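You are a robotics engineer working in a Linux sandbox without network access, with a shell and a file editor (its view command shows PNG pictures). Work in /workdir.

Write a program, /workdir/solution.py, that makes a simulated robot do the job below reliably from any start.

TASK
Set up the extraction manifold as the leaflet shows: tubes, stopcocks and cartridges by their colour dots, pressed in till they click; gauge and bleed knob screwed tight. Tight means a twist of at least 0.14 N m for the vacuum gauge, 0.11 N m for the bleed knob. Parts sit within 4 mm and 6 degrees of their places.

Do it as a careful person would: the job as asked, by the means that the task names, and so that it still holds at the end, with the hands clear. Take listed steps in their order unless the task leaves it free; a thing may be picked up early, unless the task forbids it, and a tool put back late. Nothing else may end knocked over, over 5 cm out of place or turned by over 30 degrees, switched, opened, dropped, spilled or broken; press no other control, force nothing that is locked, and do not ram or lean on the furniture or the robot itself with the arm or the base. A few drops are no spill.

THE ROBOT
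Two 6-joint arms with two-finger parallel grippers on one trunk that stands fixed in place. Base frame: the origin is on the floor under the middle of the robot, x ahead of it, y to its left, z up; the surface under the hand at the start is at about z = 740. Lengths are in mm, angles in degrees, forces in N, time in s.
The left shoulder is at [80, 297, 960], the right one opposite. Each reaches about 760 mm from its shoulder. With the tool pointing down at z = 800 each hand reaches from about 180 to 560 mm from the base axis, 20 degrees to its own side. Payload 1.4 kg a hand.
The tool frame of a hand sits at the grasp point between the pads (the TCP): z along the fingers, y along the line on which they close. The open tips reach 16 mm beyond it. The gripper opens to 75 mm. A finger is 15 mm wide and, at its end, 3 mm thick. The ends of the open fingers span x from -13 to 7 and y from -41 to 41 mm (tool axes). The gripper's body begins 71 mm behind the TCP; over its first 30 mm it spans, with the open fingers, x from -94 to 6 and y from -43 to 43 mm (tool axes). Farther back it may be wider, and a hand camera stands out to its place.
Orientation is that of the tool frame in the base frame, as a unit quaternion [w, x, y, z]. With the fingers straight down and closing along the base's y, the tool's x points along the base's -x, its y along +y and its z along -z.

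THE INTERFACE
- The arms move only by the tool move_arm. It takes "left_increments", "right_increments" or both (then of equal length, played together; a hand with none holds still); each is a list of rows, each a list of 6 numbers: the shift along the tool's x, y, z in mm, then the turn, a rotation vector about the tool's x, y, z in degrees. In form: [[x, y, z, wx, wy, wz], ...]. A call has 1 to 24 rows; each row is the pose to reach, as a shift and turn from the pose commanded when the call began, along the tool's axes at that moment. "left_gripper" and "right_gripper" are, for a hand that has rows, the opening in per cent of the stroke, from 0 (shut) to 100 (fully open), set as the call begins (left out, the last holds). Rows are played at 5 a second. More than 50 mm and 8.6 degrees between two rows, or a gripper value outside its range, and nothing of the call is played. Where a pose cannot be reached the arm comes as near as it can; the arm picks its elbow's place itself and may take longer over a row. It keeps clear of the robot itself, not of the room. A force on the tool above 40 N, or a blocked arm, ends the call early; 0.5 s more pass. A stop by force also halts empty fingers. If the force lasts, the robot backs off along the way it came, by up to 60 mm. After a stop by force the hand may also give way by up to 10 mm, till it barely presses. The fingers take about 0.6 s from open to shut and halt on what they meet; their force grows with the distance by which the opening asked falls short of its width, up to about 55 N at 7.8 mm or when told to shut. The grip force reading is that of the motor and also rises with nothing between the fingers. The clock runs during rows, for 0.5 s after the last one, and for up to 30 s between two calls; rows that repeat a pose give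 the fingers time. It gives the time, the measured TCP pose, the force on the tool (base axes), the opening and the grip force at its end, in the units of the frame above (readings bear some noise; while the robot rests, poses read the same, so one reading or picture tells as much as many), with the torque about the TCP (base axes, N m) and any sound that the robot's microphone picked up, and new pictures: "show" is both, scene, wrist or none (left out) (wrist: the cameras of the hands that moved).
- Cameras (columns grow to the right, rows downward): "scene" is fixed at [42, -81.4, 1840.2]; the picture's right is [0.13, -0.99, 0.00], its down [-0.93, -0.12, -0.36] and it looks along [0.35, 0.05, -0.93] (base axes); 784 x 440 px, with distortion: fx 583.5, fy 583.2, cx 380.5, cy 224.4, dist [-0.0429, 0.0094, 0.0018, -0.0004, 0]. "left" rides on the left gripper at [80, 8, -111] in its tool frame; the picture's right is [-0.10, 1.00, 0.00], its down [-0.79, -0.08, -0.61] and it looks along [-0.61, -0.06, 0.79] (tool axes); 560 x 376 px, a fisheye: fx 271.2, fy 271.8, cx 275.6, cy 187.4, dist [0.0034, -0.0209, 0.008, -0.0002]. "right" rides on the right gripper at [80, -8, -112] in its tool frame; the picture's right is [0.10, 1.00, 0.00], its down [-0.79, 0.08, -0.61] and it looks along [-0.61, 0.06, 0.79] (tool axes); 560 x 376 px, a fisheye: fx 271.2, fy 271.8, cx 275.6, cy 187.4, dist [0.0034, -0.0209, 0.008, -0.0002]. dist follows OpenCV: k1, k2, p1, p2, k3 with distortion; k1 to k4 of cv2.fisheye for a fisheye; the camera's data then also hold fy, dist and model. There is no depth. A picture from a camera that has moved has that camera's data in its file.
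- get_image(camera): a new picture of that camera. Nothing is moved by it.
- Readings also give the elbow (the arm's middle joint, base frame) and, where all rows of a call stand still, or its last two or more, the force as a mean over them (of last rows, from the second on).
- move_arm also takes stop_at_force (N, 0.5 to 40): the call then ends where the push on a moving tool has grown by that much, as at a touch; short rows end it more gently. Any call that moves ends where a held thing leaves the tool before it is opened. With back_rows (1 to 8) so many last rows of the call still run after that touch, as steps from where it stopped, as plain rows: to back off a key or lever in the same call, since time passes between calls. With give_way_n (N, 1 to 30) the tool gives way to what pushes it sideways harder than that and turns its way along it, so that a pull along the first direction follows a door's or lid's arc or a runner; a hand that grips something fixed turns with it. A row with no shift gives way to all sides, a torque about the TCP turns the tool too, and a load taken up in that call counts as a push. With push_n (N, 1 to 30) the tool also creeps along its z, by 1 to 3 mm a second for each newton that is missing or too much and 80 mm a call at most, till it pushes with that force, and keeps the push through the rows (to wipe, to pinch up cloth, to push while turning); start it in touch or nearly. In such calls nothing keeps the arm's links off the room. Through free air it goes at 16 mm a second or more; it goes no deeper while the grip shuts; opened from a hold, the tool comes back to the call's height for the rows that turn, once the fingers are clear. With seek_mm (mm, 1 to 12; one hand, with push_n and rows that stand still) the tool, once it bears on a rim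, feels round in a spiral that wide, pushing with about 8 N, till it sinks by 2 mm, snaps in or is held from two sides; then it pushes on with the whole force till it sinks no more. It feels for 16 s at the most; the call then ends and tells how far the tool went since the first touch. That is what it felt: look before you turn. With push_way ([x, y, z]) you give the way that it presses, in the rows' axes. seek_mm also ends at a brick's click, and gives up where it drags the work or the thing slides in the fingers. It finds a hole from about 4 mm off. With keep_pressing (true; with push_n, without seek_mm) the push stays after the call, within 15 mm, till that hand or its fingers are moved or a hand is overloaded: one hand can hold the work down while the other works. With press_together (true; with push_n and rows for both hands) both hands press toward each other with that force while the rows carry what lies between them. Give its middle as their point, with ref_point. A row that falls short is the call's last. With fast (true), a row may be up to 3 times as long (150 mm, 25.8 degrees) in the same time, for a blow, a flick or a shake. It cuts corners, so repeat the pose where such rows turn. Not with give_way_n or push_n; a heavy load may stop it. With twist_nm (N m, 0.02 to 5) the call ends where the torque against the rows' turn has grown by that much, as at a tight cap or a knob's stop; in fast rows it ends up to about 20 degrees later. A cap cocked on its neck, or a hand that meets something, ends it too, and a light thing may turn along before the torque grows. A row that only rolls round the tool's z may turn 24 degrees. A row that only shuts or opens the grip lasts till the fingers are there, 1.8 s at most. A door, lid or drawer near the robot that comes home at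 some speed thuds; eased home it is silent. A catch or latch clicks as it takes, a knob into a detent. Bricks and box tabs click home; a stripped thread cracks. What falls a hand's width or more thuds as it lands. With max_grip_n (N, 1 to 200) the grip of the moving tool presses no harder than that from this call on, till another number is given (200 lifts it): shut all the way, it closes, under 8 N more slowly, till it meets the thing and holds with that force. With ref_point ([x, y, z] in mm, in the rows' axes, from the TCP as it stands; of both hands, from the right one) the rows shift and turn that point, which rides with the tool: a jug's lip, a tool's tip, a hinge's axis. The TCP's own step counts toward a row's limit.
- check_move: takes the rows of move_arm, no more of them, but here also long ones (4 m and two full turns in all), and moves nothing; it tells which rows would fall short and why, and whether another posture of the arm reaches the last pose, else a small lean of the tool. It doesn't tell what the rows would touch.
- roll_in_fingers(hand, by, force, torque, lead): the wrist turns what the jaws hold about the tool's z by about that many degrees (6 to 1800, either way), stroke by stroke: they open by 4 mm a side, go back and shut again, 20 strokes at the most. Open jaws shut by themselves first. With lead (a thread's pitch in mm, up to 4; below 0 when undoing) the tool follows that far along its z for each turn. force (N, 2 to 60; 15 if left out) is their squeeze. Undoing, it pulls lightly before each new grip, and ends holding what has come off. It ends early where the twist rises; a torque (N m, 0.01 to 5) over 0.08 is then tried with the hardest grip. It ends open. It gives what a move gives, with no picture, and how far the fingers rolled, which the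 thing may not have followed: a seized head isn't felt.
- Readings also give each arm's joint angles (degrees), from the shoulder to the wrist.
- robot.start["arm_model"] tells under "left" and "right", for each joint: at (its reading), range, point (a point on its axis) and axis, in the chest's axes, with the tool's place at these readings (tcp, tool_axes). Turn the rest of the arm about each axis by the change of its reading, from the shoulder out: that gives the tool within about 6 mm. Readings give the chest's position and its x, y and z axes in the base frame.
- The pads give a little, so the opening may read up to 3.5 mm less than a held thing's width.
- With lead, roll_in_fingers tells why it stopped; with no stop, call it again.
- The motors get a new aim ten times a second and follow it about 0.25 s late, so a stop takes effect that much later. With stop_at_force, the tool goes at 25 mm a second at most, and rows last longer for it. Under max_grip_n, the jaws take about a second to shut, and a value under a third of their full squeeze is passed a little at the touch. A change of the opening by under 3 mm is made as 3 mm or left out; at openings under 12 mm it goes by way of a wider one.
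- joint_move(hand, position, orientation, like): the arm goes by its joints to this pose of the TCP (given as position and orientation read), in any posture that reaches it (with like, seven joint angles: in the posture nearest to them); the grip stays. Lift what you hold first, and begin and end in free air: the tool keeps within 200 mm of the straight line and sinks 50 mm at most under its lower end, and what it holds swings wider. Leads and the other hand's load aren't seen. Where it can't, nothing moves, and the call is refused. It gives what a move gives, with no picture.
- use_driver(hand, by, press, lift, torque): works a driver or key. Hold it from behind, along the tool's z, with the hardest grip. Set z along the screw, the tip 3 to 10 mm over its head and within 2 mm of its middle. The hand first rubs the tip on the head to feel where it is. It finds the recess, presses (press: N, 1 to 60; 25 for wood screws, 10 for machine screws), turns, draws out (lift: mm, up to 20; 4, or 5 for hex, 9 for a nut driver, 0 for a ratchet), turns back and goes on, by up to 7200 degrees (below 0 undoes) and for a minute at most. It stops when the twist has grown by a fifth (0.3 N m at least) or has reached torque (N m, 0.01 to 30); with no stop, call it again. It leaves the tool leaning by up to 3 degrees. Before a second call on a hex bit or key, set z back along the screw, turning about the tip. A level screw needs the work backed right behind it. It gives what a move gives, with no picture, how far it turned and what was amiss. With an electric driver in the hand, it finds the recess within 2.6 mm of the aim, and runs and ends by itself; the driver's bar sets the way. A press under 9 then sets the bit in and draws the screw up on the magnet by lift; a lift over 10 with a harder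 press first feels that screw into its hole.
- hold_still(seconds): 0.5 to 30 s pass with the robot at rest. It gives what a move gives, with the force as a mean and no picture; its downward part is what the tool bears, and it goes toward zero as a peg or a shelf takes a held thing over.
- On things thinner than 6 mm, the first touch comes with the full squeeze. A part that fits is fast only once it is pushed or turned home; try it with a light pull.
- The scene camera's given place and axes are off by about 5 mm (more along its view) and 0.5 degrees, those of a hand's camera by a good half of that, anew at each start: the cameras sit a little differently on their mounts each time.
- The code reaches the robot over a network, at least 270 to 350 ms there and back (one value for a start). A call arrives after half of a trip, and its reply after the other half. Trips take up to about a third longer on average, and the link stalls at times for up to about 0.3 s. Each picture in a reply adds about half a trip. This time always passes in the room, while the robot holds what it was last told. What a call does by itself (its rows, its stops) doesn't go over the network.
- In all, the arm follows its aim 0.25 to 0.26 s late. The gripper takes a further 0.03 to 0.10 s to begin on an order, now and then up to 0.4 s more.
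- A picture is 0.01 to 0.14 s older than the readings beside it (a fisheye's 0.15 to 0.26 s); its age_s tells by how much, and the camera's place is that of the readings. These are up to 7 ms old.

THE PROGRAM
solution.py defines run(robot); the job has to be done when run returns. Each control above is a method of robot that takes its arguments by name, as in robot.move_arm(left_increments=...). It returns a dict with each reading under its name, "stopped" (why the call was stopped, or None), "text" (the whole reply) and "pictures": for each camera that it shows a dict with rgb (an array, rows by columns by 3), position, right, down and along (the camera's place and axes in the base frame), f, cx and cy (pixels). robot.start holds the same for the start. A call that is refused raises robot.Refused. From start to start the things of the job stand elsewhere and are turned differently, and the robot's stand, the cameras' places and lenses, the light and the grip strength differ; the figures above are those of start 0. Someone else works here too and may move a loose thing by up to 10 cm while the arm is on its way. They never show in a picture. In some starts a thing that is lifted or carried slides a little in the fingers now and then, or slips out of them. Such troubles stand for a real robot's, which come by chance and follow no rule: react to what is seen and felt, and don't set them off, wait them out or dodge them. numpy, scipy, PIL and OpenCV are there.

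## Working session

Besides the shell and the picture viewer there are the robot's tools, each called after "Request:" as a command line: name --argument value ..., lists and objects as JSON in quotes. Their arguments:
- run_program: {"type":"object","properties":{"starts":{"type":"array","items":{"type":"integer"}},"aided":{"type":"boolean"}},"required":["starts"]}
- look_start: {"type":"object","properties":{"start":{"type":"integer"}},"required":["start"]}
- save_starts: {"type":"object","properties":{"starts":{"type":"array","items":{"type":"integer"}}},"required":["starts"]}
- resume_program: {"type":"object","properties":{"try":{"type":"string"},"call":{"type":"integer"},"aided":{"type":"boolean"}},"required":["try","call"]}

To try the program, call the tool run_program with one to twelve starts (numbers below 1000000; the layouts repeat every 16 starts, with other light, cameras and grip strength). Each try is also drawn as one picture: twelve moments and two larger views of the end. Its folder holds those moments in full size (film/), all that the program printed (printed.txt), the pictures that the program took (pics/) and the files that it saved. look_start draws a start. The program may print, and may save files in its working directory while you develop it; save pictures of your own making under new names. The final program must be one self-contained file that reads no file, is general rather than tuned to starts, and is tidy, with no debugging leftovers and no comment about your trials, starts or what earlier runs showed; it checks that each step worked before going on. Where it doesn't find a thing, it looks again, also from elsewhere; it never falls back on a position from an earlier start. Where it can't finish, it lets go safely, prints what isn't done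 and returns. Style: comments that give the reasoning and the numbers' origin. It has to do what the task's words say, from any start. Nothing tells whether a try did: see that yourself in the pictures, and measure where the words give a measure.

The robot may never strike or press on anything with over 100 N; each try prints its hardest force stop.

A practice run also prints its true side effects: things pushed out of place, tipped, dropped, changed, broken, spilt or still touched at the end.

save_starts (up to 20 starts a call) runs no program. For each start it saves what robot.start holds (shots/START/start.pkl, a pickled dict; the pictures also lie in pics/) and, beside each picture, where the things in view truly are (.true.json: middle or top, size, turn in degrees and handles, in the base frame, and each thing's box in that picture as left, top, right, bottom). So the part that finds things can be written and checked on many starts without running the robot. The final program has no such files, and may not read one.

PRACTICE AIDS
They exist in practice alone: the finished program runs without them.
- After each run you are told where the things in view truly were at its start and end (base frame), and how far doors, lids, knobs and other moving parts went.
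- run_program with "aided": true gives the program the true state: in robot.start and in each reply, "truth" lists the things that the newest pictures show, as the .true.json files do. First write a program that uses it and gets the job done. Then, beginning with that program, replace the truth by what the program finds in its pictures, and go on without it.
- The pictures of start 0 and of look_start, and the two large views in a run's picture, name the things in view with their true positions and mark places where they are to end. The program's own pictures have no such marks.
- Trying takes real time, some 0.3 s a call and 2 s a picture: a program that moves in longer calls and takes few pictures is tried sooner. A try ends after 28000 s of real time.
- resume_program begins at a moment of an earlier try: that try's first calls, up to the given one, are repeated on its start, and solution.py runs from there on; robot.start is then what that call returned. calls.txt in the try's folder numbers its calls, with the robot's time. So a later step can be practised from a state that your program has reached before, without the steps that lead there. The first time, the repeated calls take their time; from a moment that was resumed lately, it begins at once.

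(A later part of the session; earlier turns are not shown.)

```bash
cd /workdir; cat src/g_belief.py
```

```text
# ---------------------------------------------------------------- where the hands truly are

class Belief:
    """A Kalman filter over the errors of the arms' readings and of the things' places.

    An arm's error is a row in its tool frame. It is made of offsets of the joints, which drift with
    the posture as the links sag, of a smooth rest, and of a part that holds only near the posture
    of the last picture. The spreads are those that pictures of a fixed thing showed.
    """
    OFFSETS, DRIFTS = np.array([0.4, 0.9, 0.6, 1.5, 1.6, 2.3]), np.array([0.4, 0.76, 0.2, 1.0, 1.6, 0.1])
    SMOOTH, LOCAL = np.repeat([2.0, 0.3], 3), np.repeat([1.0, 0.15], 3)
    WAVES = np.random.default_rng(0).normal(size=(14, 6)) / 80
    MIDDLE = np.array([10, 35, 110, 0, 90, 0])

    def __init__(self, world):
        self.world = world
        self.anchors = dict.fromkeys(HANDS, self.MIDDLE)
        sizes = [self.terms('left', self.MIDDLE).shape[1]] * 2 + [6] * len(world.things)
        ends = np.cumsum(sizes)
        self.slots = {key: np.arange(end - size, end) for key, size, end in zip([*HANDS, *world.things], sizes, ends)}
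        self.mean, self.covariance = np.zeros(ends[-1]), np.eye(ends[-1])

    def nearness(self, hand, joints):
        return np.exp(-0.5 * (np.linalg.norm(joints - self.anchors[hand]) / 30) ** 2)

    def terms(self, hand, joints):
        slopes, phases = joint_slopes(hand, joints), self.WAVES @ joints
        waves = np.r_[0.7, np.r_[np.sin(phases), np.cos(phases)] / np.sqrt(len(phases))]
        return np.hstack([np.diag(self.LOCAL) * self.nearness(hand, joints), slopes * self.OFFSETS,
                          np.kron((joints - self.MIDDLE) / 195, slopes * self.DRIFTS),
                          np.kron(waves, np.diag(self.SMOOTH))])

    def error(self, hand, joints):
        return from_row(self.terms(hand, joints) @ self.mean[self.slots[hand]])

    def spread(self, key, joints=None):
        """The spread of a thing's row, or of a hand's at these joints."""
        terms = np.eye(6) if joints is None else self.terms(key, joints)
        return np.sqrt(np.diag(terms @ self.covariance[np.ix_(self.slots[key], self.slots[key])] @ terms.T))

    def loosen(self, key, spread, kept=1.0):
        """Add doubt to a thing's place, or to the local part of a hand's; keep a share of the old."""
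        slot = self.slots[key][:6]
        self.mean[slot] *= kept
        self.covariance[slot] *= kept
        self.covariance[:, slot] *= kept
        self.covariance[slot, slot] += np.square(spread)

    def arrive(self, hand, joints):
        """Move the local part to a new posture; friction renews a little of it even in the same."""
        kept = 0.9 * self.nearness(hand, joints)
        self.loosen(hand, np.sqrt(1 - kept ** 2), kept)
        self.anchors[hand] = joints

    def learn(self, hand, joints, fit, seen):
        """Take in what a fit says about the hand and the things seen, each with its number in it."""
        numbers = [0, *seen.values()]
        cells = np.concatenate([6 * k + np.arange(6) for k in numbers])
        spreads = np.concatenate([fit.spreads[k] for k in numbers])
        # Taking the fit's own prior out again leaves what the picture alone has told.
        certainty = np.linalg.inv(fit.covariance[np.ix_(cells, cells)])
        pull, certainty = certainty @ fit.rows.ravel()[cells], certainty - np.eye(len(cells))
        terms = np.zeros((len(cells), len(self.mean)))
        terms[:6, self.slots[hand]] = self.terms(hand, joints)
        for row, thing in enumerate(seen, 1):
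            terms[6 * row + np.arange(6), self.slots[thing]] = 1
        terms /= spreads[:, None]
        cross = self.covariance @ terms.T
        gain = cross @ np.linalg.inv(np.eye(len(cells)) + certainty @ terms @ cross)
        self.mean += gain @ pull
        self.covariance -= gain @ certainty @ cross.T
        self.covariance = (self.covariance + self.covariance.T) / 2
        for thing in self.world.placed():
            if thing.seat is None:
                self.world.put(thing, nudged(thing.pose, self.mean[self.slots[thing]] * (1, 1, 1, 1, 1, not thing.is_round())))
            self.mean[self.slots[thing]] = 0


class View:
    """A hand's picture with the readings that belong to it."""

    def __init__(self, arm, data):
        self.arm, self.data, self.gap = arm, data, arm.gap
        self.read = Picture(data).place @ inverse(arm.given_mount)
        self.joints = posture(arm.hand, self.read)
        self.load, self.hold = arm.load, arm.hold

    @functools.lru_cache(maxsize=4)
    def picture(self):
        picture, view = Picture(self.data), inverse(self.arm.mount)
        for front, side in itertools.product((False, True), (1, -1)):
            finger = (FINGER + (0, self.gap / 2, 0))[(FINGER[:, 0] > 7) | (not front)] * (1, side, 1)
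            for part in (finger[finger[:, 2] > -31], finger[finger[:, 2] < -29]):
                picture.hide(apply(view, part), front)
        picture.hide(apply(view, BODY), True)
        return picture

    def tool(self):
        return self.read @ self.arm.belief.error(self.arm.hand, self.joints)

    def camera(self):
        return self.tool() @ self.arm.mount


class Arm:
    """One arm, moved by true poses: what the belief knows of its error is allowed for."""

    def __init__(self, robot, hand, belief):
        self.robot, self.hand, self.belief = robot, hand, belief
        self.load = self.hold = self.grasp = self.width = self.span = None
        self.refuge, self.heard = 0.0, ''
        self.note(robot.start)
        self.aim = self.read
        self.mount = self.given_mount = inverse(self.read) @ Picture(robot.start['pictures'][hand]).place

    def note(self, reply):
        quaternion = np.roll(reply[self.hand + '_orientation'], -1)
        self.read = pose(reply[self.hand + '_position'], Rotation.from_quat(quaternion).as_matrix())
        self.joints = np.delete(reply[self.hand + '_joint angles'], 2)
        self.gap = reply[self.hand + '_finger_gap']
        self.force = np.array(reply[self.hand + '_wrist_force'])
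        self.torque = np.array(reply[self.hand + '_ft_torque'])
        self.stopped, self.text = reply.get('stopped'), reply.get('text', '')
        self.heard += self.text.partition('heard')[2]

    def place(self):
        return self.read @ self.belief.error(self.hand, self.joints)

    def view(self):
        view = View(self, self.robot.get_image(camera=self.hand)['pictures'][self.hand])
        self.read, self.joints = view.read, view.joints
        return view

    def calibrate(self, views):
        """Find the camera's place on the hand from the open fingers, the one sharp thing in a mean."""
        picture = Picture({**views[0].data, 'rgb': np.mean([view.data['rgb'] for view in views], 0)})
        fit = Fit(picture, pose(), self.given_mount, [0] * 6)
        if fit.add(finger_outline(), pose(), [2.5, 2.5, 3, 0.3, 0.3, 0.3], held=True):
            self.mount = inverse(fit.view(1))

    def play(self, rows, opening=None, **options):
        """One call of move_arm; False if it was stopped. `aim` keeps count of the commanded pose."""
        if opening is not None:
            options[self.hand + '_gripper'] = float(np.clip(100 * opening / STROKE, 0, 100))
        try:
            self.note(self.robot.move_arm(**{self.hand + '_increments': np.round(rows, 3).tolist()}, **options))
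        except self.robot.Refused as refusal:
            raise Trouble(f'a move was refused: {refusal}') from refusal
        short = 'out of reach' in self.text
        if short or self.stopped and 'stop_at_force' not in options:
            self.aim = self.read
        else:
            # A touch leaves the aim on the rows' line, as far as the tool got.
            way, got = rows[-1][:3], to_row(inverse(self.aim) @ self.read)[:3]
            self.aim = self.aim @ from_row(rows[-1] * (np.clip(way @ got / (way @ way + 1e-6), 0, 1) if self.stopped else 1))
        if self.load and self.gap < self.width - PAD_GIVE:
            raise Trouble(f'the {self.lose().name} slipped out')
        if short:
            raise Trouble(f'the {self.hand} arm falls short')
        return not self.stopped

    def follow(self, poses, trust=1.0, wait=False, **options):
        """Go through true poses; False if stopped.

        Friction leaves the hand about 1 mm behind its aim. Going on the same way the lag stays, so
        the rows count from the reading (trust 1); going to and fro they count from the aim (0).
        """
        self.aim = self.aim @ from_row(trust * to_row(inverse(self.aim) @ self.read))
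        for first in range(0, len(poses), 23):
            # A first row that stands still lasts until the fingers are there.
            joints, last = self.joints, np.zeros(6)
            rows = [last] * (wait and not first)
            for T in poses[first:first + 23]:
                for _ in range(2):
                    aim = T @ inverse(self.belief.error(self.hand, joints))
                    joints = posture(self.hand, aim)
                # A row may be 50 mm and 8.6 degrees from the one before.
                step = to_row(inverse(from_row(last)) @ inverse(self.aim) @ aim)
                step /= max(1, np.linalg.norm(step[:3]) / 49, np.linalg.norm(step[3:]) / 8.4)
                last = to_row(from_row(last) @ from_row(step))
                rows.append(last)
            if not self.play(rows, **options):
                return False
        return True

    def line(self, T, step=8.0, **options):
        start = self.place()
        row = to_row(inverse(start) @ T)
        count = int(max(np.linalg.norm(row[:3]), 3 * np.linalg.norm(row[3:])) / step) + 1
        return self.follow([start @ from_row(row * (k + 1) / count) for k in range(count)], **options)

    def swing(self, end, **options):
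        """A straight move of the joints that starts and ends softly."""
        start = posture(self.hand, self.place())
        length, angle = sweep(self.hand, start, end)
        count = int(max(length / 26, angle / 5)) + 3
        shares = (1 - np.cos(np.pi * np.arange(1, count + 1) / count)) / 2
        if not self.follow([links(self.hand, start + (end - start) * share)[6] for share in shares], 0.4, **options):
            raise Trouble(f'the {self.hand} arm was stopped on its way')

    def grip(self, opening, **options):
        self.play(np.zeros((1, 6)), opening, **options)

    def relax(self):
        """Take off what the hand still presses with."""
        if apart(self.aim, self.read)[0] > 2:
            self.follow([self.place()] * int(apart(self.aim, self.read)[1] / 8 + 1), 0)

    def press(self, force):
        """Press the held thing straight down, and ease off again.

        The wrist is far softer than the shoulder, so a plain push down would lever the thing sideways.
        """
        start = self.place()
        rise = np.linspace(0, 1, int(force / 5) + 3)[1:]
        shares = np.r_[rise, 1, 1, rise[-2::-1]]
        self.follow([straining(self.hand, raised(start, -min(3, force / 8) * reached), -force * share * EZ, self.hold[:3, 3])
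                     for share, reached in zip(shares, np.maximum.accumulate(shares))], 0)
        self.follow([raised(start, (self.place() - start)[2, 3])] * 2, 0)

    def take(self, thing, hold, width, span):
        """Note that a thing is in the hand: its pose there, its width between the pads and at its widest."""
        self.load, self.hold, self.grasp, self.width, self.span = thing, hold, hold, width, span
        thing.holder, thing.seat, thing.vouched = self, None, False

    def lose(self):
        """Note that the held thing is no longer in the hand."""
        thing, self.load = self.load, None
        thing.pose, thing.holder, thing.astray = self.place() @ self.hold, None, True
        return thing

    def withdraw(self):
        """Straight up to the height at which the last travel ended, which is in free air."""
        rise, self.refuge = self.refuge - self.place()[2, 3], 0.0
        if rise > 5:
            self.relax()
            self.line(raised(self.place(), rise))
```

```bash
cd /workdir; cat src/b_shapes.py src/b_things.py src/e_world.py
```

```text
# ---------------------------------------------------------------- edges and solids

# An edge sample: its point, its direction, the way to its inner side, the change of colour on
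# stepping inside, a face that must look at the camera, one that must not, how squarely the first
# must, and whether the change may as well be the other way (shiny metal, unknown background).
POINT, ALONG, INWARD, TINT, SHOWN, TURNED = (slice(k, k + 3) for k in range(0, 18, 3))
LEAST, EITHER = 18, 19
NONE = np.zeros(3)
LIGHT = np.ones(3) / 3
# Apart from LIGHT the tints sum to nothing, so they don't care how bright the background is.
TINTS = {'red': (0.8, -0.4, -0.4), 'yellow': (0.45, 0.3, -0.75), 'green': (-0.7, 1, -0.3),
         'blue': (-0.5, -0.3, 0.8), 'purple': (0.2, -1, 0.8), 'grey': (-0.5, -0.35, -0.15),
         'orange': (0.7, -0.1, -0.6), 'teal': (-1, 0.6, 0.4), 'brass': (0, 0.8, -0.8)}


def samples(points, along, inward, tint, shown=EZ, turned=NONE, least=0.15):
    columns = [np.broadcast_to(np.array(v, float), np.shape(points))
               for v in (points, along, inward, tint, shown, turned)]
    return np.column_stack(columns + [np.full(len(points), least), np.zeros(len(points))])


def line(start, end, inward, tint, step=10, **faces):
    start, end = np.array(start, float), np.array(end, float)
    count = max(2, round(np.linalg.norm(end - start) / step))
    points = start + (end - start) * ((np.arange(count) + 0.5) / count)[:, None]
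    return samples(points, unit(end - start), inward, tint, **faces)


def spokes(count, phase=0.0):
    angles = (np.arange(count) + phase) * 2 * np.pi / count
    return np.column_stack([np.cos(angles), np.sin(angles), 0 * angles])


def ring(centre, radius, tint, count=12, shown=EZ):
    """The outline of a flat dot or hole."""
    out = spokes(count)
    return samples(centre + radius * out, np.cross(EZ, out), -out, tint, shown)


def frame(x, y, z, tint, centre=(0, 0), skyline=True, step=10):
    """The outline of a level rectangle; as a skyline, only where no side face shows beside it."""
    half, centre = np.array([x, y, 0.0]), np.array([*centre, z], float)
    return np.vstack([line(centre + half * (out - side), centre + half * (out + side), -out, tint, step,
                           turned=out * skyline) for out, side in ((EX, EY), (-EX, EY), (EY, EX), (-EY, EX))])


def skirt(x, y, z, tint, centre=(0, 0), sides=(EX, -EX, EY, -EY)):
    """The lower edges of a box's side faces."""
    half, centre = np.array([x, y, 0.0]), np.array([*centre, z], float)
    return np.vstack([line(centre + half * (out - np.cross(EZ, out)), centre + half * (out + np.cross(EZ, out)),
                           EZ, tint, shown=out) for out in sides])


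def posts(x, y, low, high, tint, centre):
    """The upright edges of a box, where they are its outline."""
    half, centre = np.array([x, y, 0.0]), np.array([*centre, 0.0])
    return np.vstack([line(centre + half * (out + side) + low * EZ, centre + half * (out + side) + high * EZ,
                           -half * (out + side), tint, 2, shown=out, turned=side, least=0)
                      for way in (1, -1) for out, side in zip(spokes(4), spokes(4, way))])


def barrel(radius, low, high, tint, ends='bb', count=3):
    """A cylinder round z: its two flanks, and its ends as a band's border (b), free (f) or unseen."""
    out, edges = spokes(20), []
    for z, way in itertools.product(low + (high - low) * (np.arange(count) + 0.5) / count, (0.5, -0.5)):
        edges.append(samples(radius * out + z * EZ, EZ, -out, tint, spokes(20, way), spokes(20, -way), 0))
    out = spokes(14 if radius < 9 else 26)
    for z, way, end in ((low, -EZ, ends[0]), (high, EZ, ends[1])):
        rim = radius * out + z * EZ, np.cross(EZ, out)
        if end in 'bf':
            edges.append(samples(*rim, -way, tint, out, way * (end == 'f'), 0.2))
        if end == 'f':
            edges.append(samples(*rim, -out, tint, way, out, 0))
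    return np.vstack(edges)


def either(edges):
    edges[:, EITHER] = 1
    return edges


def moved(T, edges):
    edges = edges.copy()
    for part in (POINT, ALONG, INWARD, SHOWN, TURNED):
        edges[:, part] = edges[:, part] @ T[:3, :3].T
    edges[:, POINT] += T[:3, 3]
    return edges


def block(x, y, z, rounded=0.0):
    """A solid from its three ranges: its pose, half sizes and the radius of its upright edges."""
    ranges = np.array([x, y, z], float)
    return pose(ranges.mean(1)), np.ptp(ranges, axis=1) / 2, rounded


def rod(radius, low, high, x=0.0, y=0.0):
    return block((x - radius, x + radius), (y - radius, y + radius), (low, high), radius)


class Solids:
    """A set of placed solids that tells how far points are from it."""

    def __init__(self, solids):
        self.poses = np.array([s[0] for s in solids]).reshape(-1, 4, 4)
        self.halves = np.array([s[1] for s in solids]).reshape(-1, 3)
        self.rounds = np.array([s[2] for s in solids])
        extent = np.einsum('mij,mj->mi', np.abs(self.poses[:, :3, :3]), self.halves)
        self.low, self.high = self.poses[:, :3, 3] - extent, self.poses[:, :3, 3] + extent

    def distance(self, points, within):
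        """Distance of each point, below 0 inside; exact only up to `within`."""
        result = np.full(len(points), float(within))
        near = ((self.low < points.max(0) + within) & (self.high > points.min(0) - within)).all(1)
        for m in np.flatnonzero(near):
            close = np.flatnonzero(((points > self.low[m] - within) & (points < self.high[m] + within)).all(1))
            if len(close):
                over = np.abs((points[close] - self.poses[m, :3, 3]) @ self.poses[m, :3, :3]) - self.halves[m]
                a, b = over[:, 0] + self.rounds[m], over[:, 1] + self.rounds[m]
                a, b = outside(a, b) - self.rounds[m], over[:, 2]
                result[close] = np.minimum(result[close], outside(a, b))
        return result

    def top(self, points):
        """How high the solids, which have to stand upright, reach over or under each point."""
        heights = np.full(points.shape[:-1], BENCH)
        for T, half, high in zip(self.poses, self.halves, self.high):
            inside = (np.abs((points[..., :2] - T[:2, 3]) @ T[:2, :2]) < half[:2]).all(-1)
            heights[inside] = np.maximum(heights[inside], high[2])
        return heights


def outside(a, b):
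    return np.hypot(np.maximum(a, 0), np.maximum(b, 0)) + np.minimum(np.maximum(a, b), 0)


# ---------------------------------------------------------------- the kit

# Frames: x runs from the red dot to the grey one, dots and levers face -y, z = 0 is the foot.
# The sizes were measured on the kit with the cameras.
COLOURS = ('red', 'yellow', 'green', 'blue', 'purple')
PORTS = dict(zip(COLOURS + ('grey',), 36 * (np.arange(6) - 2.5)))
TANK_FLOOR, TANK_RIM, BLOCK_TOP, RACK_TOP, LID_UNDER, LID_TOP, TRAY_TOP = 10, 122, 32, 60, 20, 42, 30
LID_HEIGHT = 104
VALVE_HOLES = {'gauge': (-32, -93.3), 'knob': (32, -93.3)}
# Rows of the tray: their y, the height of a part's foot in them, and the radius of their holes.
TRAY_ROWS = {'tube': (48, 4, 8.8), 'cartridge': (0, 4, 8.8), 'stopcock': (-48, 22, 2.6)}
TRAY_X = 42 * (np.arange(6) - 2.5)
# The coloured band of a part: its radius, and the heights between which it lies.
BANDS = {'tube': (8.1, 78.2, 96), 'cartridge': (7.8, 44.4, 64), 'stopcock': (5.9, 26, 34.7)}
# Parts that are the same at any spin about their axis.
SPINNING = ('tube', 'cartridge', 'plug', 'gauge', 'knob')


def tank_shape():
    teal, centre = np.array(TINTS['teal']), (0, -79.7)
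    edges = [frame(118.3, 45.2, TANK_RIM, teal, skyline=False), frame(111, 38, TANK_RIM, -teal, skyline=False),
             frame(56.3, 34.6, BLOCK_TOP, LIGHT, centre, step=7), skirt(56.3, 34.6, 1, LIGHT, centre, (EX, -EX, -EY)),
             ring((*VALVE_HOLES['gauge'], BLOCK_TOP), 6.5, -LIGHT), ring((*VALVE_HOLES['knob'], BLOCK_TOP), 4, -LIGHT)]
    glass = [block((-118.3, 118.3), y, (0, TANK_RIM)) for y in ((-45.2, -38), (38, 45.2))]
    glass += [block(x, (-45.2, 45.2), (0, TANK_RIM)) for x in ((-118.3, -111), (111, 118.3))]
    solids = [block((-56.3, 56.3), (-114.3, -45), (0, BLOCK_TOP)), block((56, 86), (-85, -74), (10, 22))]
    return edges, solids, glass


def rack_shape():
    edges = [frame(109, 36.3, RACK_TOP, LIGHT), skirt(109, 36.3, 0, LIGHT, sides=(EX, -EX))]
    for colour, x in PORTS.items():
        edges += [ring((x, -24.2, RACK_TOP), 6.7, TINTS[colour], 10), ring((x, 0, RACK_TOP), 8.5, -LIGHT, 10)]
    return edges, [block((-109, 109), (-36, 36), (0, RACK_TOP)), block((-3, 3), (-15, 15), (RACK_TOP, 108))], []


def lid_shape():
    edges = [frame(122, 48, 30, LIGHT), skirt(122, 48, LID_UNDER, LIGHT), frame(109, 12.2, LID_TOP, (-0.6, -0.6, 1.3))]
    for colour, x in PORTS.items():
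        edges += [ring((x, -29.2, 30), 7.6, TINTS[colour], 10), ring((x, 0, LID_TOP), 2.8, -LIGHT, 8)]
    solids = [block((-122, 122), (-48, 48), (LID_UNDER, 30)), block((-109, 109), (-12, 12), (30, LID_TOP))]
    return edges, solids, [block((-109, 109), (-36, 36), (0, LID_UNDER))]


def tray_shape():
    return [frame(128, 70, TRAY_TOP, LIGHT, skyline=False)], [block((-128, 128), (-70, 70), (0, TRAY_TOP))], []


def stand_shape():
    edges = [frame(65, 28, 15, LIGHT, skyline=False, step=7), ring((-32, 0, 15), 7, -LIGHT), ring((32, 0, 15), 4.4, -LIGHT)]
    return edges, [block((-65, 65), (-28, 28), (0, 15))], []


def leaflet_shape():
    sheet = spun(0, 60, (0, 0, 3))
    edges = [line((-211, 0, 0), (211, 0, 0), EY, LIGHT)]
    edges += [line((x, 0, 0), (x, 150, 0), -np.sign(x) * EX, LIGHT) for x in (-211, 211)]
    board = block((-211, 211), (0, 350), (-30, 0))
    return [moved(sheet, np.vstack(edges))], [(sheet @ board[0], *board[1:]), block((-211, 211), (0, 160), (0, 6))], []


def tube_shape(colour=None):
    edges = [barrel(8.1, 40, 100, LIGHT, '-f'), barrel(8.1, 8, 40, LIGHT, '--')]
    if colour:
        edges.append(barrel(*BANDS['tube'], TINTS[colour]))
    return edges, [], [rod(8, 0, 100)]


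def cartridge_shape(colour=None):
    edges = [barrel(10.5, 72.5, 74, LIGHT, '-f', 1), barrel(7.7, 11, 44, LIGHT, '--', 5), barrel(1.9, 0, 6, LIGHT, 'f-')]
    if colour:
        edges.append(barrel(*BANDS['cartridge'], TINTS[colour]))
    return edges, [rod(7.8, 9, 73), rod(10.5, 72.5, 74), rod(2, 0, 9)], []


def stopcock_shape(colour=None):
    edges = [ring((0, 0, 35), 2.7, -LIGHT, 8)]
    if colour:
        edges += [barrel(*BANDS['stopcock'], TINTS[colour], 'bf', 2), posts(1.5, 2, 10, 26, TINTS[colour], (0, -12))]
    return edges, [rod(6, 8, 35), rod(2, 0, 8), block((-3.5, 3.5), (-15, 0), (10, 25))], []


def plug_shape():
    return [ring((0, 0, 26), 5.7, LIGHT), barrel(5.7, 8, 25, -LIGHT, 'b-', 2)], [rod(5.7, 8, 26), rod(2, 0, 8)], []


def gauge_shape():
    edges = [ring((0, 0, 39.6), 20.6, LIGHT, 28), either(barrel(20.7, 18.9, 39.2, LIGHT, 'ff')),
             barrel(5.5, 0, 10, TINTS['brass'], 'f-'), barrel(9.3, 10, 18, TINTS['brass'], '--')]
    return edges, [rod(21, 18, 40), rod(9, 10, 18), rod(5.5, 0, 10)], []


def knob_shape():
    edges = [barrel(12.9, 13.4, 28.4, TINTS['orange'], 'ff'), barrel(3.6, 0, 9.7, TINTS['brass'], 'f-', 2),
             barrel(7, 9.7, 13.4, TINTS['brass'], '--', 1), ring((0, 0, 9.7), 7, (-1, 0.7, 0.3), 14, -EZ)]
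    return edges, [rod(13, 14, 28), rod(3.6, 0, 14)], []


SHAPES = dict(tank=tank_shape, rack=rack_shape, lid=lid_shape, tray=tray_shape, stand=stand_shape,
              leaflet=leaflet_shape, tube=tube_shape, cartridge=cartridge_shape, stopcock=stopcock_shape,
              plug=plug_shape, gauge=gauge_shape, knob=knob_shape)


def on_side(radius, middle, slant=0.0):
    return spun(1, 90 - slant, (0, 0, radius)) @ pose((0, 0, -middle))


# The ways in which a thing can rest on the bench; those not named only stand.
RESTS = {'gauge': [pose(), on_side(21, 29), spun(1, 180, (0, 0, 40))],
         'knob': [pose(), on_side(13, 21), spun(1, 180, (0, 0, 28)), on_side(14.7, 21, 33)],
         'cartridge': [on_side(9.1, 41, 2.5)], 'tube': [on_side(8, 50)],
         'stopcock': [on_side(6, 21) @ spun(2, roll) for roll in (-15, -90, -165)], 'plug': [on_side(5.7, 17)]}


class Thing:
    """A part of the kit and what is known of it."""

    def __init__(self, kind, colour=None):
        self.kind = kind
        self.pose = None
        self.seat, self.depth = None, 0.0
        self.holder, self.missed = None, 0
        self.astray = self.vouched = self.done = False
        self.paint(colour)

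    def paint(self, colour):
        self.colour = colour
        self.name = f'{colour} {self.kind}' if colour else self.kind
        edges, self.opaque, self.clear = SHAPES[self.kind](*[colour] * (self.kind in TRAY_ROWS))
        self.edges = np.vstack(edges)

    def solids(self, at=None, clear=True):
        at = self.pose if at is None else at
        return [(at @ T, half, rounded) for T, half, rounded in self.opaque + self.clear * clear]

    def is_round(self):
        """Whether it stands so that turning it on the bench changes nothing."""
        return self.kind in SPINNING and abs(self.pose[2, 2]) > 0.9

    def rests(self, at):
        """Whether this is a pose in which it lies on the bench."""
        return any(np.abs(at[2] - raised(rest, BENCH)[2]).max() < 1e-3 for rest in RESTS.get(self.kind, [pose()]))

    def marks(self):
        """Points of the thing by whose colour it can be picked out of a picture."""
        if self.kind in ('rack', 'lid'):
            y, z = (-24.2, RACK_TOP) if self.kind == 'rack' else (-29.2, 30)
            return [((PORTS[colour], y, z), colour) for colour in COLOURS]
        if self.kind in BANDS:
            return [((0, 0, np.mean(BANDS[self.kind][1:])), self.colour)]
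        return dict(tank=[((0, -41.6, TANK_RIM), 'teal'), ((0, 41.6, TANK_RIM), 'teal')],
                    tray=[((105, 20, TRAY_TOP), 'pale')], stand=[((0, 0, 15), 'pale')],
                    leaflet=[((0, 5, 12), 'pale')], plug=[((0, 0, 17), 'pale')],
                    gauge=[((0, 0, 36), 'pale'), ((0, 0, 8), 'yellow')], knob=[((0, 0, 21), 'orange')])[self.kind]


# ---------------------------------------------------------------- the bench

# Where things of this job can lie: within the arms' reach, short of the next bench's kit.
AREA = ((160, 900), (-740, 680))
# The bench top, and the robot's plate, mast and arm columns out to where check_move refuses a pose.
FURNITURE = [block((0, 1500), (-1500, 1500), (BENCH - 200, BENCH - 1)), block((-150, 174), (-424, 424), (790, 855)),
             block((-150, 40), (-70, 70), (855, 1600))] + [rod(71, 855, 1010, *shoulder(hand)[:2]) for hand in HANDS]


class World:
    """All things, where they are believed to be."""

    def __init__(self):
        for kind in ('tank', 'rack', 'lid', 'leaflet', 'tray', 'stand', 'gauge', 'knob', 'plug'):
            setattr(self, kind, Thing(kind))
        self.parts = {kind: [Thing(kind) for _ in COLOURS] for kind in TRAY_ROWS}
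        self.things = [self.tank, self.rack, self.lid, self.leaflet, self.tray, self.stand, self.gauge,
                       self.knob, self.plug] + sum(self.parts.values(), [])
        self.stocked = False
        self.borders, self.mishaps = None, []

    def placed(self, without=()):
        """Things with a known place; one that fell from a hand has none."""
        return [t for t in self.things if t.pose is not None and t.holder is None and t not in without
                and not (t.astray and t.pose[2, 3] > BENCH + 30)]

    def riders(self, thing):
        return [t for t in self.things if t.seat is thing]

    def put(self, thing, T):
        """Give a thing a new pose; what stands in it goes along."""
        for rider in self.riders(thing) if thing.pose is not None else ():
            rider.pose = T @ inverse(thing.pose) @ rider.pose
        thing.pose = T

    def obstacles(self, without=(), more=()):
        return Solids(FURNITURE + [s for t in self.placed(without) for s in t.solids()] + list(more))

    def fallen(self):
        """The solids of things that fell from a hand, as high as they can have landed."""
        return [s for t in self.things if t.astray for s in t.solids(raised(t.pose, min(0, BENCH + TANK_RIM - t.pose[2, 3])))]

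    def ground(self, area, thing):
        """Points on which a thing may rest: the bench, and for one that fell also the large things."""
        points = np.stack(np.meshgrid(*[np.arange(*span, 4.0) for span in area], BENCH), -1).reshape(-1, 3)
        if thing.astray:
            large = [t for t in self.placed([thing, self.leaflet]) if t.kind not in RESTS]
            points[:, 2] = Solids([s for t in large for s in t.solids(clear=False)]).top(points)
        return points

    def sunk(self, thing):
        """How far a thing reaches down into the tank."""
        points = apply(inverse(self.tank.pose), skin(thing.solids())[:, :3])
        return np.max(TANK_RIM - points[(np.abs(points[:, :2]) < (111, 38)).all(1), 2], initial=0)

    def bad_luck(self, poses):
        """A cost for tool poses like those in which something went wrong, so that a new try differs."""
        return sum(4 * (np.linalg.norm((poses - T)[..., :3, 3], axis=-1) < 50)
                   * (np.linalg.norm((poses - T)[..., :3, :3], axis=(-2, -1)) < 0.5) for T in self.mishaps)

    def mark_borders(self):
        solids = Solids([s for t in self.placed() for s in t.solids()])
        self.borders = solids.low.min(0)[:2], solids.high.max(0)[:2]

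    def screens(self, without=(), more=()):
        return Solids(FURNITURE[1:] + [s for t in self.placed(without) for s in t.solids(clear=False)] + list(more))

    def edges(self, thing, without=()):
        """A thing's own edges, with those of the parts in it where these stand in plain view."""
        if thing is self.tray and not self.riders(thing):
            filled = [moved(pose((x, y, z)), Thing(kind).edges) for kind, (y, z, _) in TRAY_ROWS.items()
                      for x in TRAY_X[:5]]
            return np.vstack([thing.edges] + [edges[edges[:, 2] > 45] for edges in filled] * (not self.stocked))
        riders = [r for r in self.riders(thing) if r not in without and thing in (self.tray, self.lid)]
        return np.vstack([thing.edges] + [moved(inverse(thing.pose) @ r.pose, r.edges) for r in riders])
```

```bash
cd /workdir; cat src/c_vision.py
```

```text
# ---------------------------------------------------------------- pictures

# The middle and half width of each hue, and its least saturation; the bench is a dull blue.
HUES = {'red': (0, 12, 0.3), 'orange': (22, 11, 0.45), 'yellow': (47, 13, 0.33), 'green': (137, 24, 0.25),
        'teal': (182, 17, 0.2), 'blue': (228, 11, 0.45), 'purple': (269, 20, 0.25)}


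class Picture:
    """A hand's picture with its fisheye lens; `place` is the camera's pose as the robot gives it."""

    def __init__(self, data):
        self.rgb = np.asarray(data['rgb'])
        self.size = np.array(self.rgb.shape[1::-1])
        self.focal = np.array([data['f'], data['fy']])
        self.centre = np.array([data['cx'], data['cy']])
        self.dist = list(data['dist'])
        axes = np.column_stack([data['right'], data['down'], data['along']])
        self.place = pose(data['position'], Rotation.from_matrix(axes).as_matrix())
        image = self.rgb.astype(np.float32)
        self.sharp = cv2.GaussianBlur(image, (0, 0), 0.7)
        soft = cv2.GaussianBlur(image, (0, 0), 1.5)
        self.slopes = np.dstack(np.gradient(soft, axis=(1, 0))).reshape(-1, 6)
        self.hsv = cv2.cvtColor(self.sharp / 255, cv2.COLOR_RGB2HSV).reshape(-1, 3)
        self.hidden = np.zeros(self.rgb.shape[:2], np.uint8)

    def bend(self, flat):
        """The lens law of cv2.fisheye, on angles from the axis."""
        k, r2 = self.dist, (flat ** 2).sum(-1, keepdims=True)
        return flat * (1 + r2 * (k[0] + r2 * (k[1] + r2 * (k[2] + r2 * k[3]))))

    def project(self, points):
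        """Pixels of points given in the camera's frame."""
        side, depth = points[..., :2], points[..., 2:]
        off = np.linalg.norm(side, axis=-1, keepdims=True) + 1e-9
        return self.bend(side / off * np.minimum(np.arctan2(off, depth), 1.4)) * self.focal + self.centre

    def rays(self, pixels):
        bent = (np.asarray(pixels, float) - self.centre) / self.focal
        flat = bent.copy()
        for _ in range(8):
            flat += bent - self.bend(flat)
        off = np.linalg.norm(flat, axis=-1, keepdims=True) + 1e-9
        return np.concatenate([flat / off * np.sin(off), np.cos(off)], -1)

    def cells(self, pixels):
        whole = np.clip(np.rint(pixels).astype(np.int32), 0, self.size - 1)
        return whole[..., 1] * self.size[0] + whole[..., 0]

    def shows(self, points, between=False):
        """Which of these points lie in the picture, in the lens's field and not behind the hand."""
        pixels = self.project(points)
        return (((pixels > 4) & (pixels < self.size - 5)).all(-1) & (unit(points)[..., 2] > 0.5)
                & (self.hidden.ravel()[self.cells(pixels)] <= between))

    def hide(self, points, front=False):
        """Rule out what a convex body covers; only a front part hides what is between the pads."""
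        pixels = np.rint(self.project(points[unit(points)[:, 2] > 0.2])).astype(np.int32)
        if len(pixels) > 2:
            hull = cv2.convexHull(pixels)
            cv2.fillConvexPoly(self.hidden, hull, 1 + front)
            cv2.polylines(self.hidden, [hull], True, 1 + front, 1 if front else 7)

    def is_colour(self, pixels, colour):
        """Whether these pixels have the colour; 'pale' is anything well brighter than most of them."""
        hue, depth, value = self.hsv[self.cells(pixels)].T
        if colour == 'pale':
            return value > 1.3 * np.percentile(value, 35)
        middle, width, least = HUES[colour]
        return (np.abs((hue - middle + 180) % 360 - 180) < width) & (depth > least) & (value > 0.2)

    def normals(self, view, edges):
        """Pixels of the edges, and the direction across each that points to its inner side."""
        pixels = self.project(apply(view, edges[:, POINT]))
        along = unit(self.project(apply(view, edges[:, POINT] + edges[:, ALONG] / 2)) - pixels)
        inward = self.project(apply(view, edges[:, POINT] + edges[:, INWARD] / 2)) - pixels
        across = along[:, ::-1] * [-1, 1]
        return pixels, across * np.where((across * inward).sum(1) < 0, -1, 1)[:, None]

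    def agreement(self, pixels, across, edges):
        """-1 to 1: whether the picture changes at these pixels as each edge says it should."""
        weights = (across[:, :, None] * edges[:, None, TINT]).reshape(-1, 6).astype(np.float32)
        return saturated(np.einsum('...k,...k', self.slopes[self.cells(pixels)], weights), edges, 4)

    def find_edges(self, pixels, across, edges, reach):
        """The step nearest to each pixel, across its edge, and whether there is one at all."""
        steps = np.arange(-reach - 1, reach + 1.1, 0.5)
        profile = 0
        for side in (-1, 0, 1):
            at = (pixels + side * across[:, ::-1] * [-1, 1])[:, None] + across[:, None] * steps[:, None]
            profile = profile + cv2.remap(self.sharp, at.astype(np.float32), None, cv2.INTER_CUBIC,
                                          borderMode=cv2.BORDER_REPLICATE) / 3
        profile = (profile * edges[:, None, TINT]).sum(2)
        slope = profile[:, 2:] - profile[:, :-2]
        slope = np.where(edges[:, EITHER, None], np.abs(slope), slope)
        before, here, after = slope[:, :-2], slope[:, 1:-1], slope[:, 2:]
        peaks = np.where((here >= before) & (here > after) & (here > 3), here, 0)
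        best = np.arange(len(pixels)), (peaks * np.exp(-0.5 * (steps[2:-2] / reach) ** 2)).argmax(1)
        bow = np.minimum(before[best] - 2 * here[best] + after[best], -1e-6)
        offset = steps[2:-2][best[1]] + np.clip((before[best] - after[best]) / bow, -1, 1) / 4
        return pixels + across * offset[:, None], peaks[best] > 0


def saturated(change, edges, knee):
    """A change of colour as a vote, so that one strong stray edge counts no more than a right one."""
    vote = change / (np.abs(change) + knee)
    return np.where(edges[:, EITHER], np.abs(vote) - 0.2, vote)


def facing(edges, eye):
    """Which edges can be seen from a point given in their own frame."""
    sight = unit(eye - edges[:, POINT])
    return (((sight * edges[:, SHOWN]).sum(-1) > edges[:, LEAST])
            & ((sight * edges[:, TURNED]).sum(-1) <= 0))


def screened(points, eye, screens, depth=0.8, first=3.0):
    """Whether the line of sight to each point runs through a solid, by more than the depth."""
    steps = np.r_[first, np.arange(6, 40, 4), np.arange(40, 130, 7), np.arange(130, 420, 25)]
    steps = np.minimum(steps, np.linalg.norm(eye - points, axis=1)[:, None])
    probes = points[:, None] + unit(eye - points)[:, None] * steps[..., None]
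    return screens.distance(probes.reshape(-1, 3), 3).reshape(len(points), -1).min(1) < -depth


class Fit:
    """Least-squares fit of the camera's pose and of things' poses to the edges in one picture.

    The unknowns are rows (shift and turn), each with a prior spread: one for the frame that
    carries the camera, and one for each thing. Things in the camera's own hand move with it.
    """

    def __init__(self, picture, carrier, mount, spread):
        self.picture, self.mount = picture, mount
        self.priors, self.spreads = [carrier], [np.array(spread, float)]
        self.rows = np.zeros((1, 6))
        self.items = []
        self.covariance = np.eye(6)

    def pose(self, k):
        return self.priors[k] @ from_row(self.change(k))

    def camera(self):
        return self.pose(0) @ self.mount

    def change(self, k):
        return self.rows[k] * self.spreads[k]

    def view(self, k):
        return inverse(self.mount if self.items[k - 1]['held'] else self.camera()) @ self.pose(k)

    def linearise(self, k, points):
        """Pixels of a thing's points, and how they move with each unknown (in its spreads)."""
        view = self.view(k)
        seen = apply(view, points)
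        pixels = self.picture.project(seen)
        lens = np.stack([self.picture.project(seen + 0.01 * e) - pixels for e in np.eye(3)], -1) * 100

        def moves(frame, local):
            shift = lens @ frame[:3, :3]
            return np.concatenate([shift, np.radians(np.cross(local[:, None], shift))], -1)

        slopes = np.zeros((len(points), 2, len(self.rows), 6))
        slopes[:, :, k] = moves(view, points) * self.spreads[k]
        if not self.items[k - 1]['held']:
            slopes[:, :, 0] = -moves(inverse(self.mount), apply(self.mount, seen)) * self.spreads[0]
        return pixels, slopes.reshape(len(points), 2, -1)

    def visible(self, k):
        item, view = self.items[k - 1], self.view(k)
        edges = item['edges']
        edges = edges[facing(edges, inverse(view)[:3, 3])]
        between = np.abs(apply(self.pose(k), edges[:, POINT])[:, 1]) < item['gap'] / 2 + 1.5
        edges = edges[self.picture.shows(apply(view, edges[:, POINT]), between & item['held'])]
        if item['screens'] is not None and len(edges):
            # The screens were placed round the thing's expected pose, so the test is made there.
            at = self.priors[0] @ self.priors[k] if item['held'] else self.priors[k]
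            edges = edges[~screened(apply(at, edges[:, POINT]), apply(at, inverse(view)[:3, 3]), item['screens'])]
        return edges

    def solve(self, tolerance):
        for _ in range(3):
            normal, right = np.eye(self.rows.size), -self.rows.ravel()
            for k, item in enumerate(self.items, 1):
                points, found, across = item['matches']
                if len(points):
                    pixels, slopes = self.linearise(k, points)
                    slopes = np.einsum('ni,nij->nj', across, slopes)
                    item['misses'] = ((found - pixels) * across).sum(1)
                    # Neighbouring samples of an edge share their errors, hence a whole pixel each.
                    weights = 1 / (1 + (item['misses'] / tolerance) ** 2) / max(1.0, tolerance) ** 2
                    # Glare makes a whole thing look about 0.4 px larger or smaller; that is solved for too.
                    swell, total = weights @ slopes, weights.sum() + 1 / 0.4 ** 2
                    normal = normal + slopes.T @ (slopes * weights[:, None]) - np.outer(swell, swell) / total
                    right = right + slopes.T @ (weights * item['misses']) - swell * (weights @ item['misses']) / total
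            self.covariance = np.linalg.inv(normal)
            self.rows = self.rows + (self.covariance @ right).reshape(-1, 6)

    def search(self, k):
        """Try the ways in which the thing may lie off in the picture, on a grid about 3 px fine."""
        edges = self.visible(k)
        edges = edges[::len(edges) // 110 + 1]
        pixels, slopes = self.linearise(k, edges[:, POINT])
        across = self.picture.normals(self.view(k), edges)[1]
        root = np.linalg.cholesky(self.covariance)
        _, sizes, ways = np.linalg.svd(slopes.reshape(2 * len(edges), -1) @ root, full_matrices=False)
        sizes = sizes[:5] / np.sqrt(len(edges))
        step = 2.5
        while np.prod(2 * (2.7 * sizes // step) + 1) > 25000:
            step *= 1.1
        grid = np.stack(np.meshgrid(*[np.arange(-(2.7 * s // step), 2.7 * s // step + 1) * step / (s + 1e-9)
                                      for s in sizes]), -1).reshape(-1, len(sizes))
        grid = grid[(grid ** 2).sum(1) < 11]
        changes = grid @ ways[:len(sizes)] @ root.T
        tried = pixels + (changes @ slopes.reshape(2 * len(edges), -1).T).reshape(len(grid), -1, 2)
        scores = self.picture.agreement(tried, across, edges).mean(1) - 0.006 * (grid ** 2).sum(1)
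        self.rows = self.rows + changes[scores.argmax()].reshape(-1, 6)

    def add(self, edges, prior, spread, held=False, screens=None, least=0.5, gap=0.0):
        """Match one more thing. Gives its number, or None if too few of its edges are found."""
        before = self.rows, self.covariance
        item = dict(edges=edges, held=held, gap=gap, screens=screens, share=0.0, count=0, shown=0)
        self.items.append(item)
        self.priors.append(prior)
        self.spreads.append(np.array(spread, float) + 1e-3)
        self.rows = np.vstack([self.rows, np.zeros(6)])
        self.covariance = np.eye(self.rows.size)
        self.covariance[:-6, :-6] = before[1]
        k = len(self.items)
        if len(self.visible(k)) >= 10:
            self.search(k)
            for reach in (5, 3.5, 2.5, 2):
                shown = self.visible(k)
                if len(shown) < 10:
                    item['share'] = 0.0
                    break
                pixels, across = self.picture.normals(self.view(k), shown)
                found, there = self.picture.find_edges(pixels, across, shown, reach)
                item['matches'], item['misses'] = (shown[there, POINT], found[there], across[there]), np.zeros(0)
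                self.solve(reach / 4)
                item['count'] = int((np.abs(item['misses']) < 1).sum())
                item['share'], item['shown'] = item['count'] / len(shown), len(shown)
        self.last = item
        if item['share'] >= least and item['count'] >= 8:
            return k
        for kept in (self.items, self.priors, self.spreads):
            kept.pop()
        self.rows, self.covariance = before
        return None


def contrast(picture, camera, edges, axes, origins, count):
    """-1 to 1 for each origin: how well the picture bears out so many edges of a thing placed there."""
    view, shown = inverse(camera), edges[facing(edges, (camera[:3, 3] - np.median(origins, 0)) @ axes)]
    some = shown[np.linspace(0, len(shown) - 1, min(count, len(shown))).astype(int)]
    steps = some[:, POINT] + np.array([2.5, -2.5])[:, None, None] * some[:, INWARD]
    seen = apply(view, origins)[:, None, None] + steps @ (view[:3, :3] @ axes).T
    colours = picture.sharp.reshape(-1, 3)[picture.cells(picture.project(seen.astype(np.float32)))]
    return saturated(((colours[:, 0] - colours[:, 1]) * some[:, TINT]).sum(-1), some, 15).sum(1) / max(len(some), 10)


def best_few(scored):
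    chosen = []
    for score, T in sorted(scored, key=lambda pair: -pair[0])[:120]:
        if score > 0.1 and len(chosen) < 4 and all(max(np.divide(apart(T, other), (15, 25))) > 1 for other in chosen):
            chosen.append(T)
    return chosen


def candidates(picture, camera, edges, marks, rest, ground, screens, headings):
    """The likeliest few poses of a thing that rests in this way on one of the ground's points.

    Each spot of the right colour is tried as one of the thing's marks, at each of the headings.
    """
    view, eye = inverse(camera), camera[:3, 3]
    edges, scored = moved(rest, edges), []
    for point, colour in marks:
        point = apply(rest, point)
        spots = ground[np.linalg.norm(ground - eye, axis=1) < 600] + point[2] * EZ
        spots = spots[picture.shows(apply(view, spots))]
        if len(spots):
            spots = spots[picture.is_colour(picture.project(apply(view, spots)), colour)]
        if len(spots) * len(headings) > 300000:
            spots = spots[(np.rint((spots[:, :2] - spots[0, :2]) / 4) % 2 == 0).all(1)]
        if len(spots):
            spots = spots[~screened(spots, eye, screens, -2, 0.1)]
        for axes in turn(2, headings) if len(spots) else ():
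            origins = spots - axes @ point
            # A few edges weed out most spots; all of them then rank the rest.
            for count, kept in ((16, 40), (90, 3)):
                scores = contrast(picture, camera, edges, axes, origins, count)
                best = np.argsort(-scores)[:kept]
                origins, scores = origins[best], scores[best]
            scored += [(score, pose(origin, axes)) for score, origin in zip(scores, origins)]
    return [T @ rest for T in best_few(scored)]


def candidates_askew(picture, camera, edges, dots):
    """The likeliest few poses of the rack or the lid, however they lean.

    Three evenly spaced dots fix the line on which all lie; the roll about that line is tried out.
    """
    pixels, rays, scored = np.indices(picture.size).T.reshape(-1, 2), [], []
    for _, colour in dots:
        mask = picture.is_colour(pixels, colour).reshape(picture.hidden.shape).astype(np.uint8)
        stats, middles = cv2.connectedComponentsWithStats(mask)[2:]
        areas = stats[1:, cv2.CC_STAT_AREA]
        rays.append([camera[:3, :3] @ picture.rays(middles[k + 1]) for k in np.argsort(-areas)[:5] if areas[k] > 20])
    for trio in ((0, 2, 4), (0, 1, 2), (1, 2, 3), (2, 3, 4)):
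        first, _, last = (np.array(dots[k][0]) for k in trio)
        for a, b, c in itertools.product(*(rays[k] for k in trio)):
            depths = np.linalg.lstsq(np.column_stack([a, c]), 2 * b, rcond=None)[0]
            ends = depths[:, None] * [a, c]
            if depths.min() > 0.6 and angle_between(ends.sum(0), b) < 0.4 and angle_between(a, c) > 7:
                ends *= (last - first)[0] / np.linalg.norm(ends[1] - ends[0])
                along = ends[1] - ends[0]
                for axes in turn(2, heading(along)) @ turn(1, angle_between(along, EZ) - 90) @ turn(0, np.arange(-96, 97, 6)):
                    origin = camera[:3, 3] + ends[0] - axes @ first
                    scored.append((contrast(picture, camera, edges, axes, origin[None], 200)[0], pose(origin, axes)))
    return best_few(scored)
```

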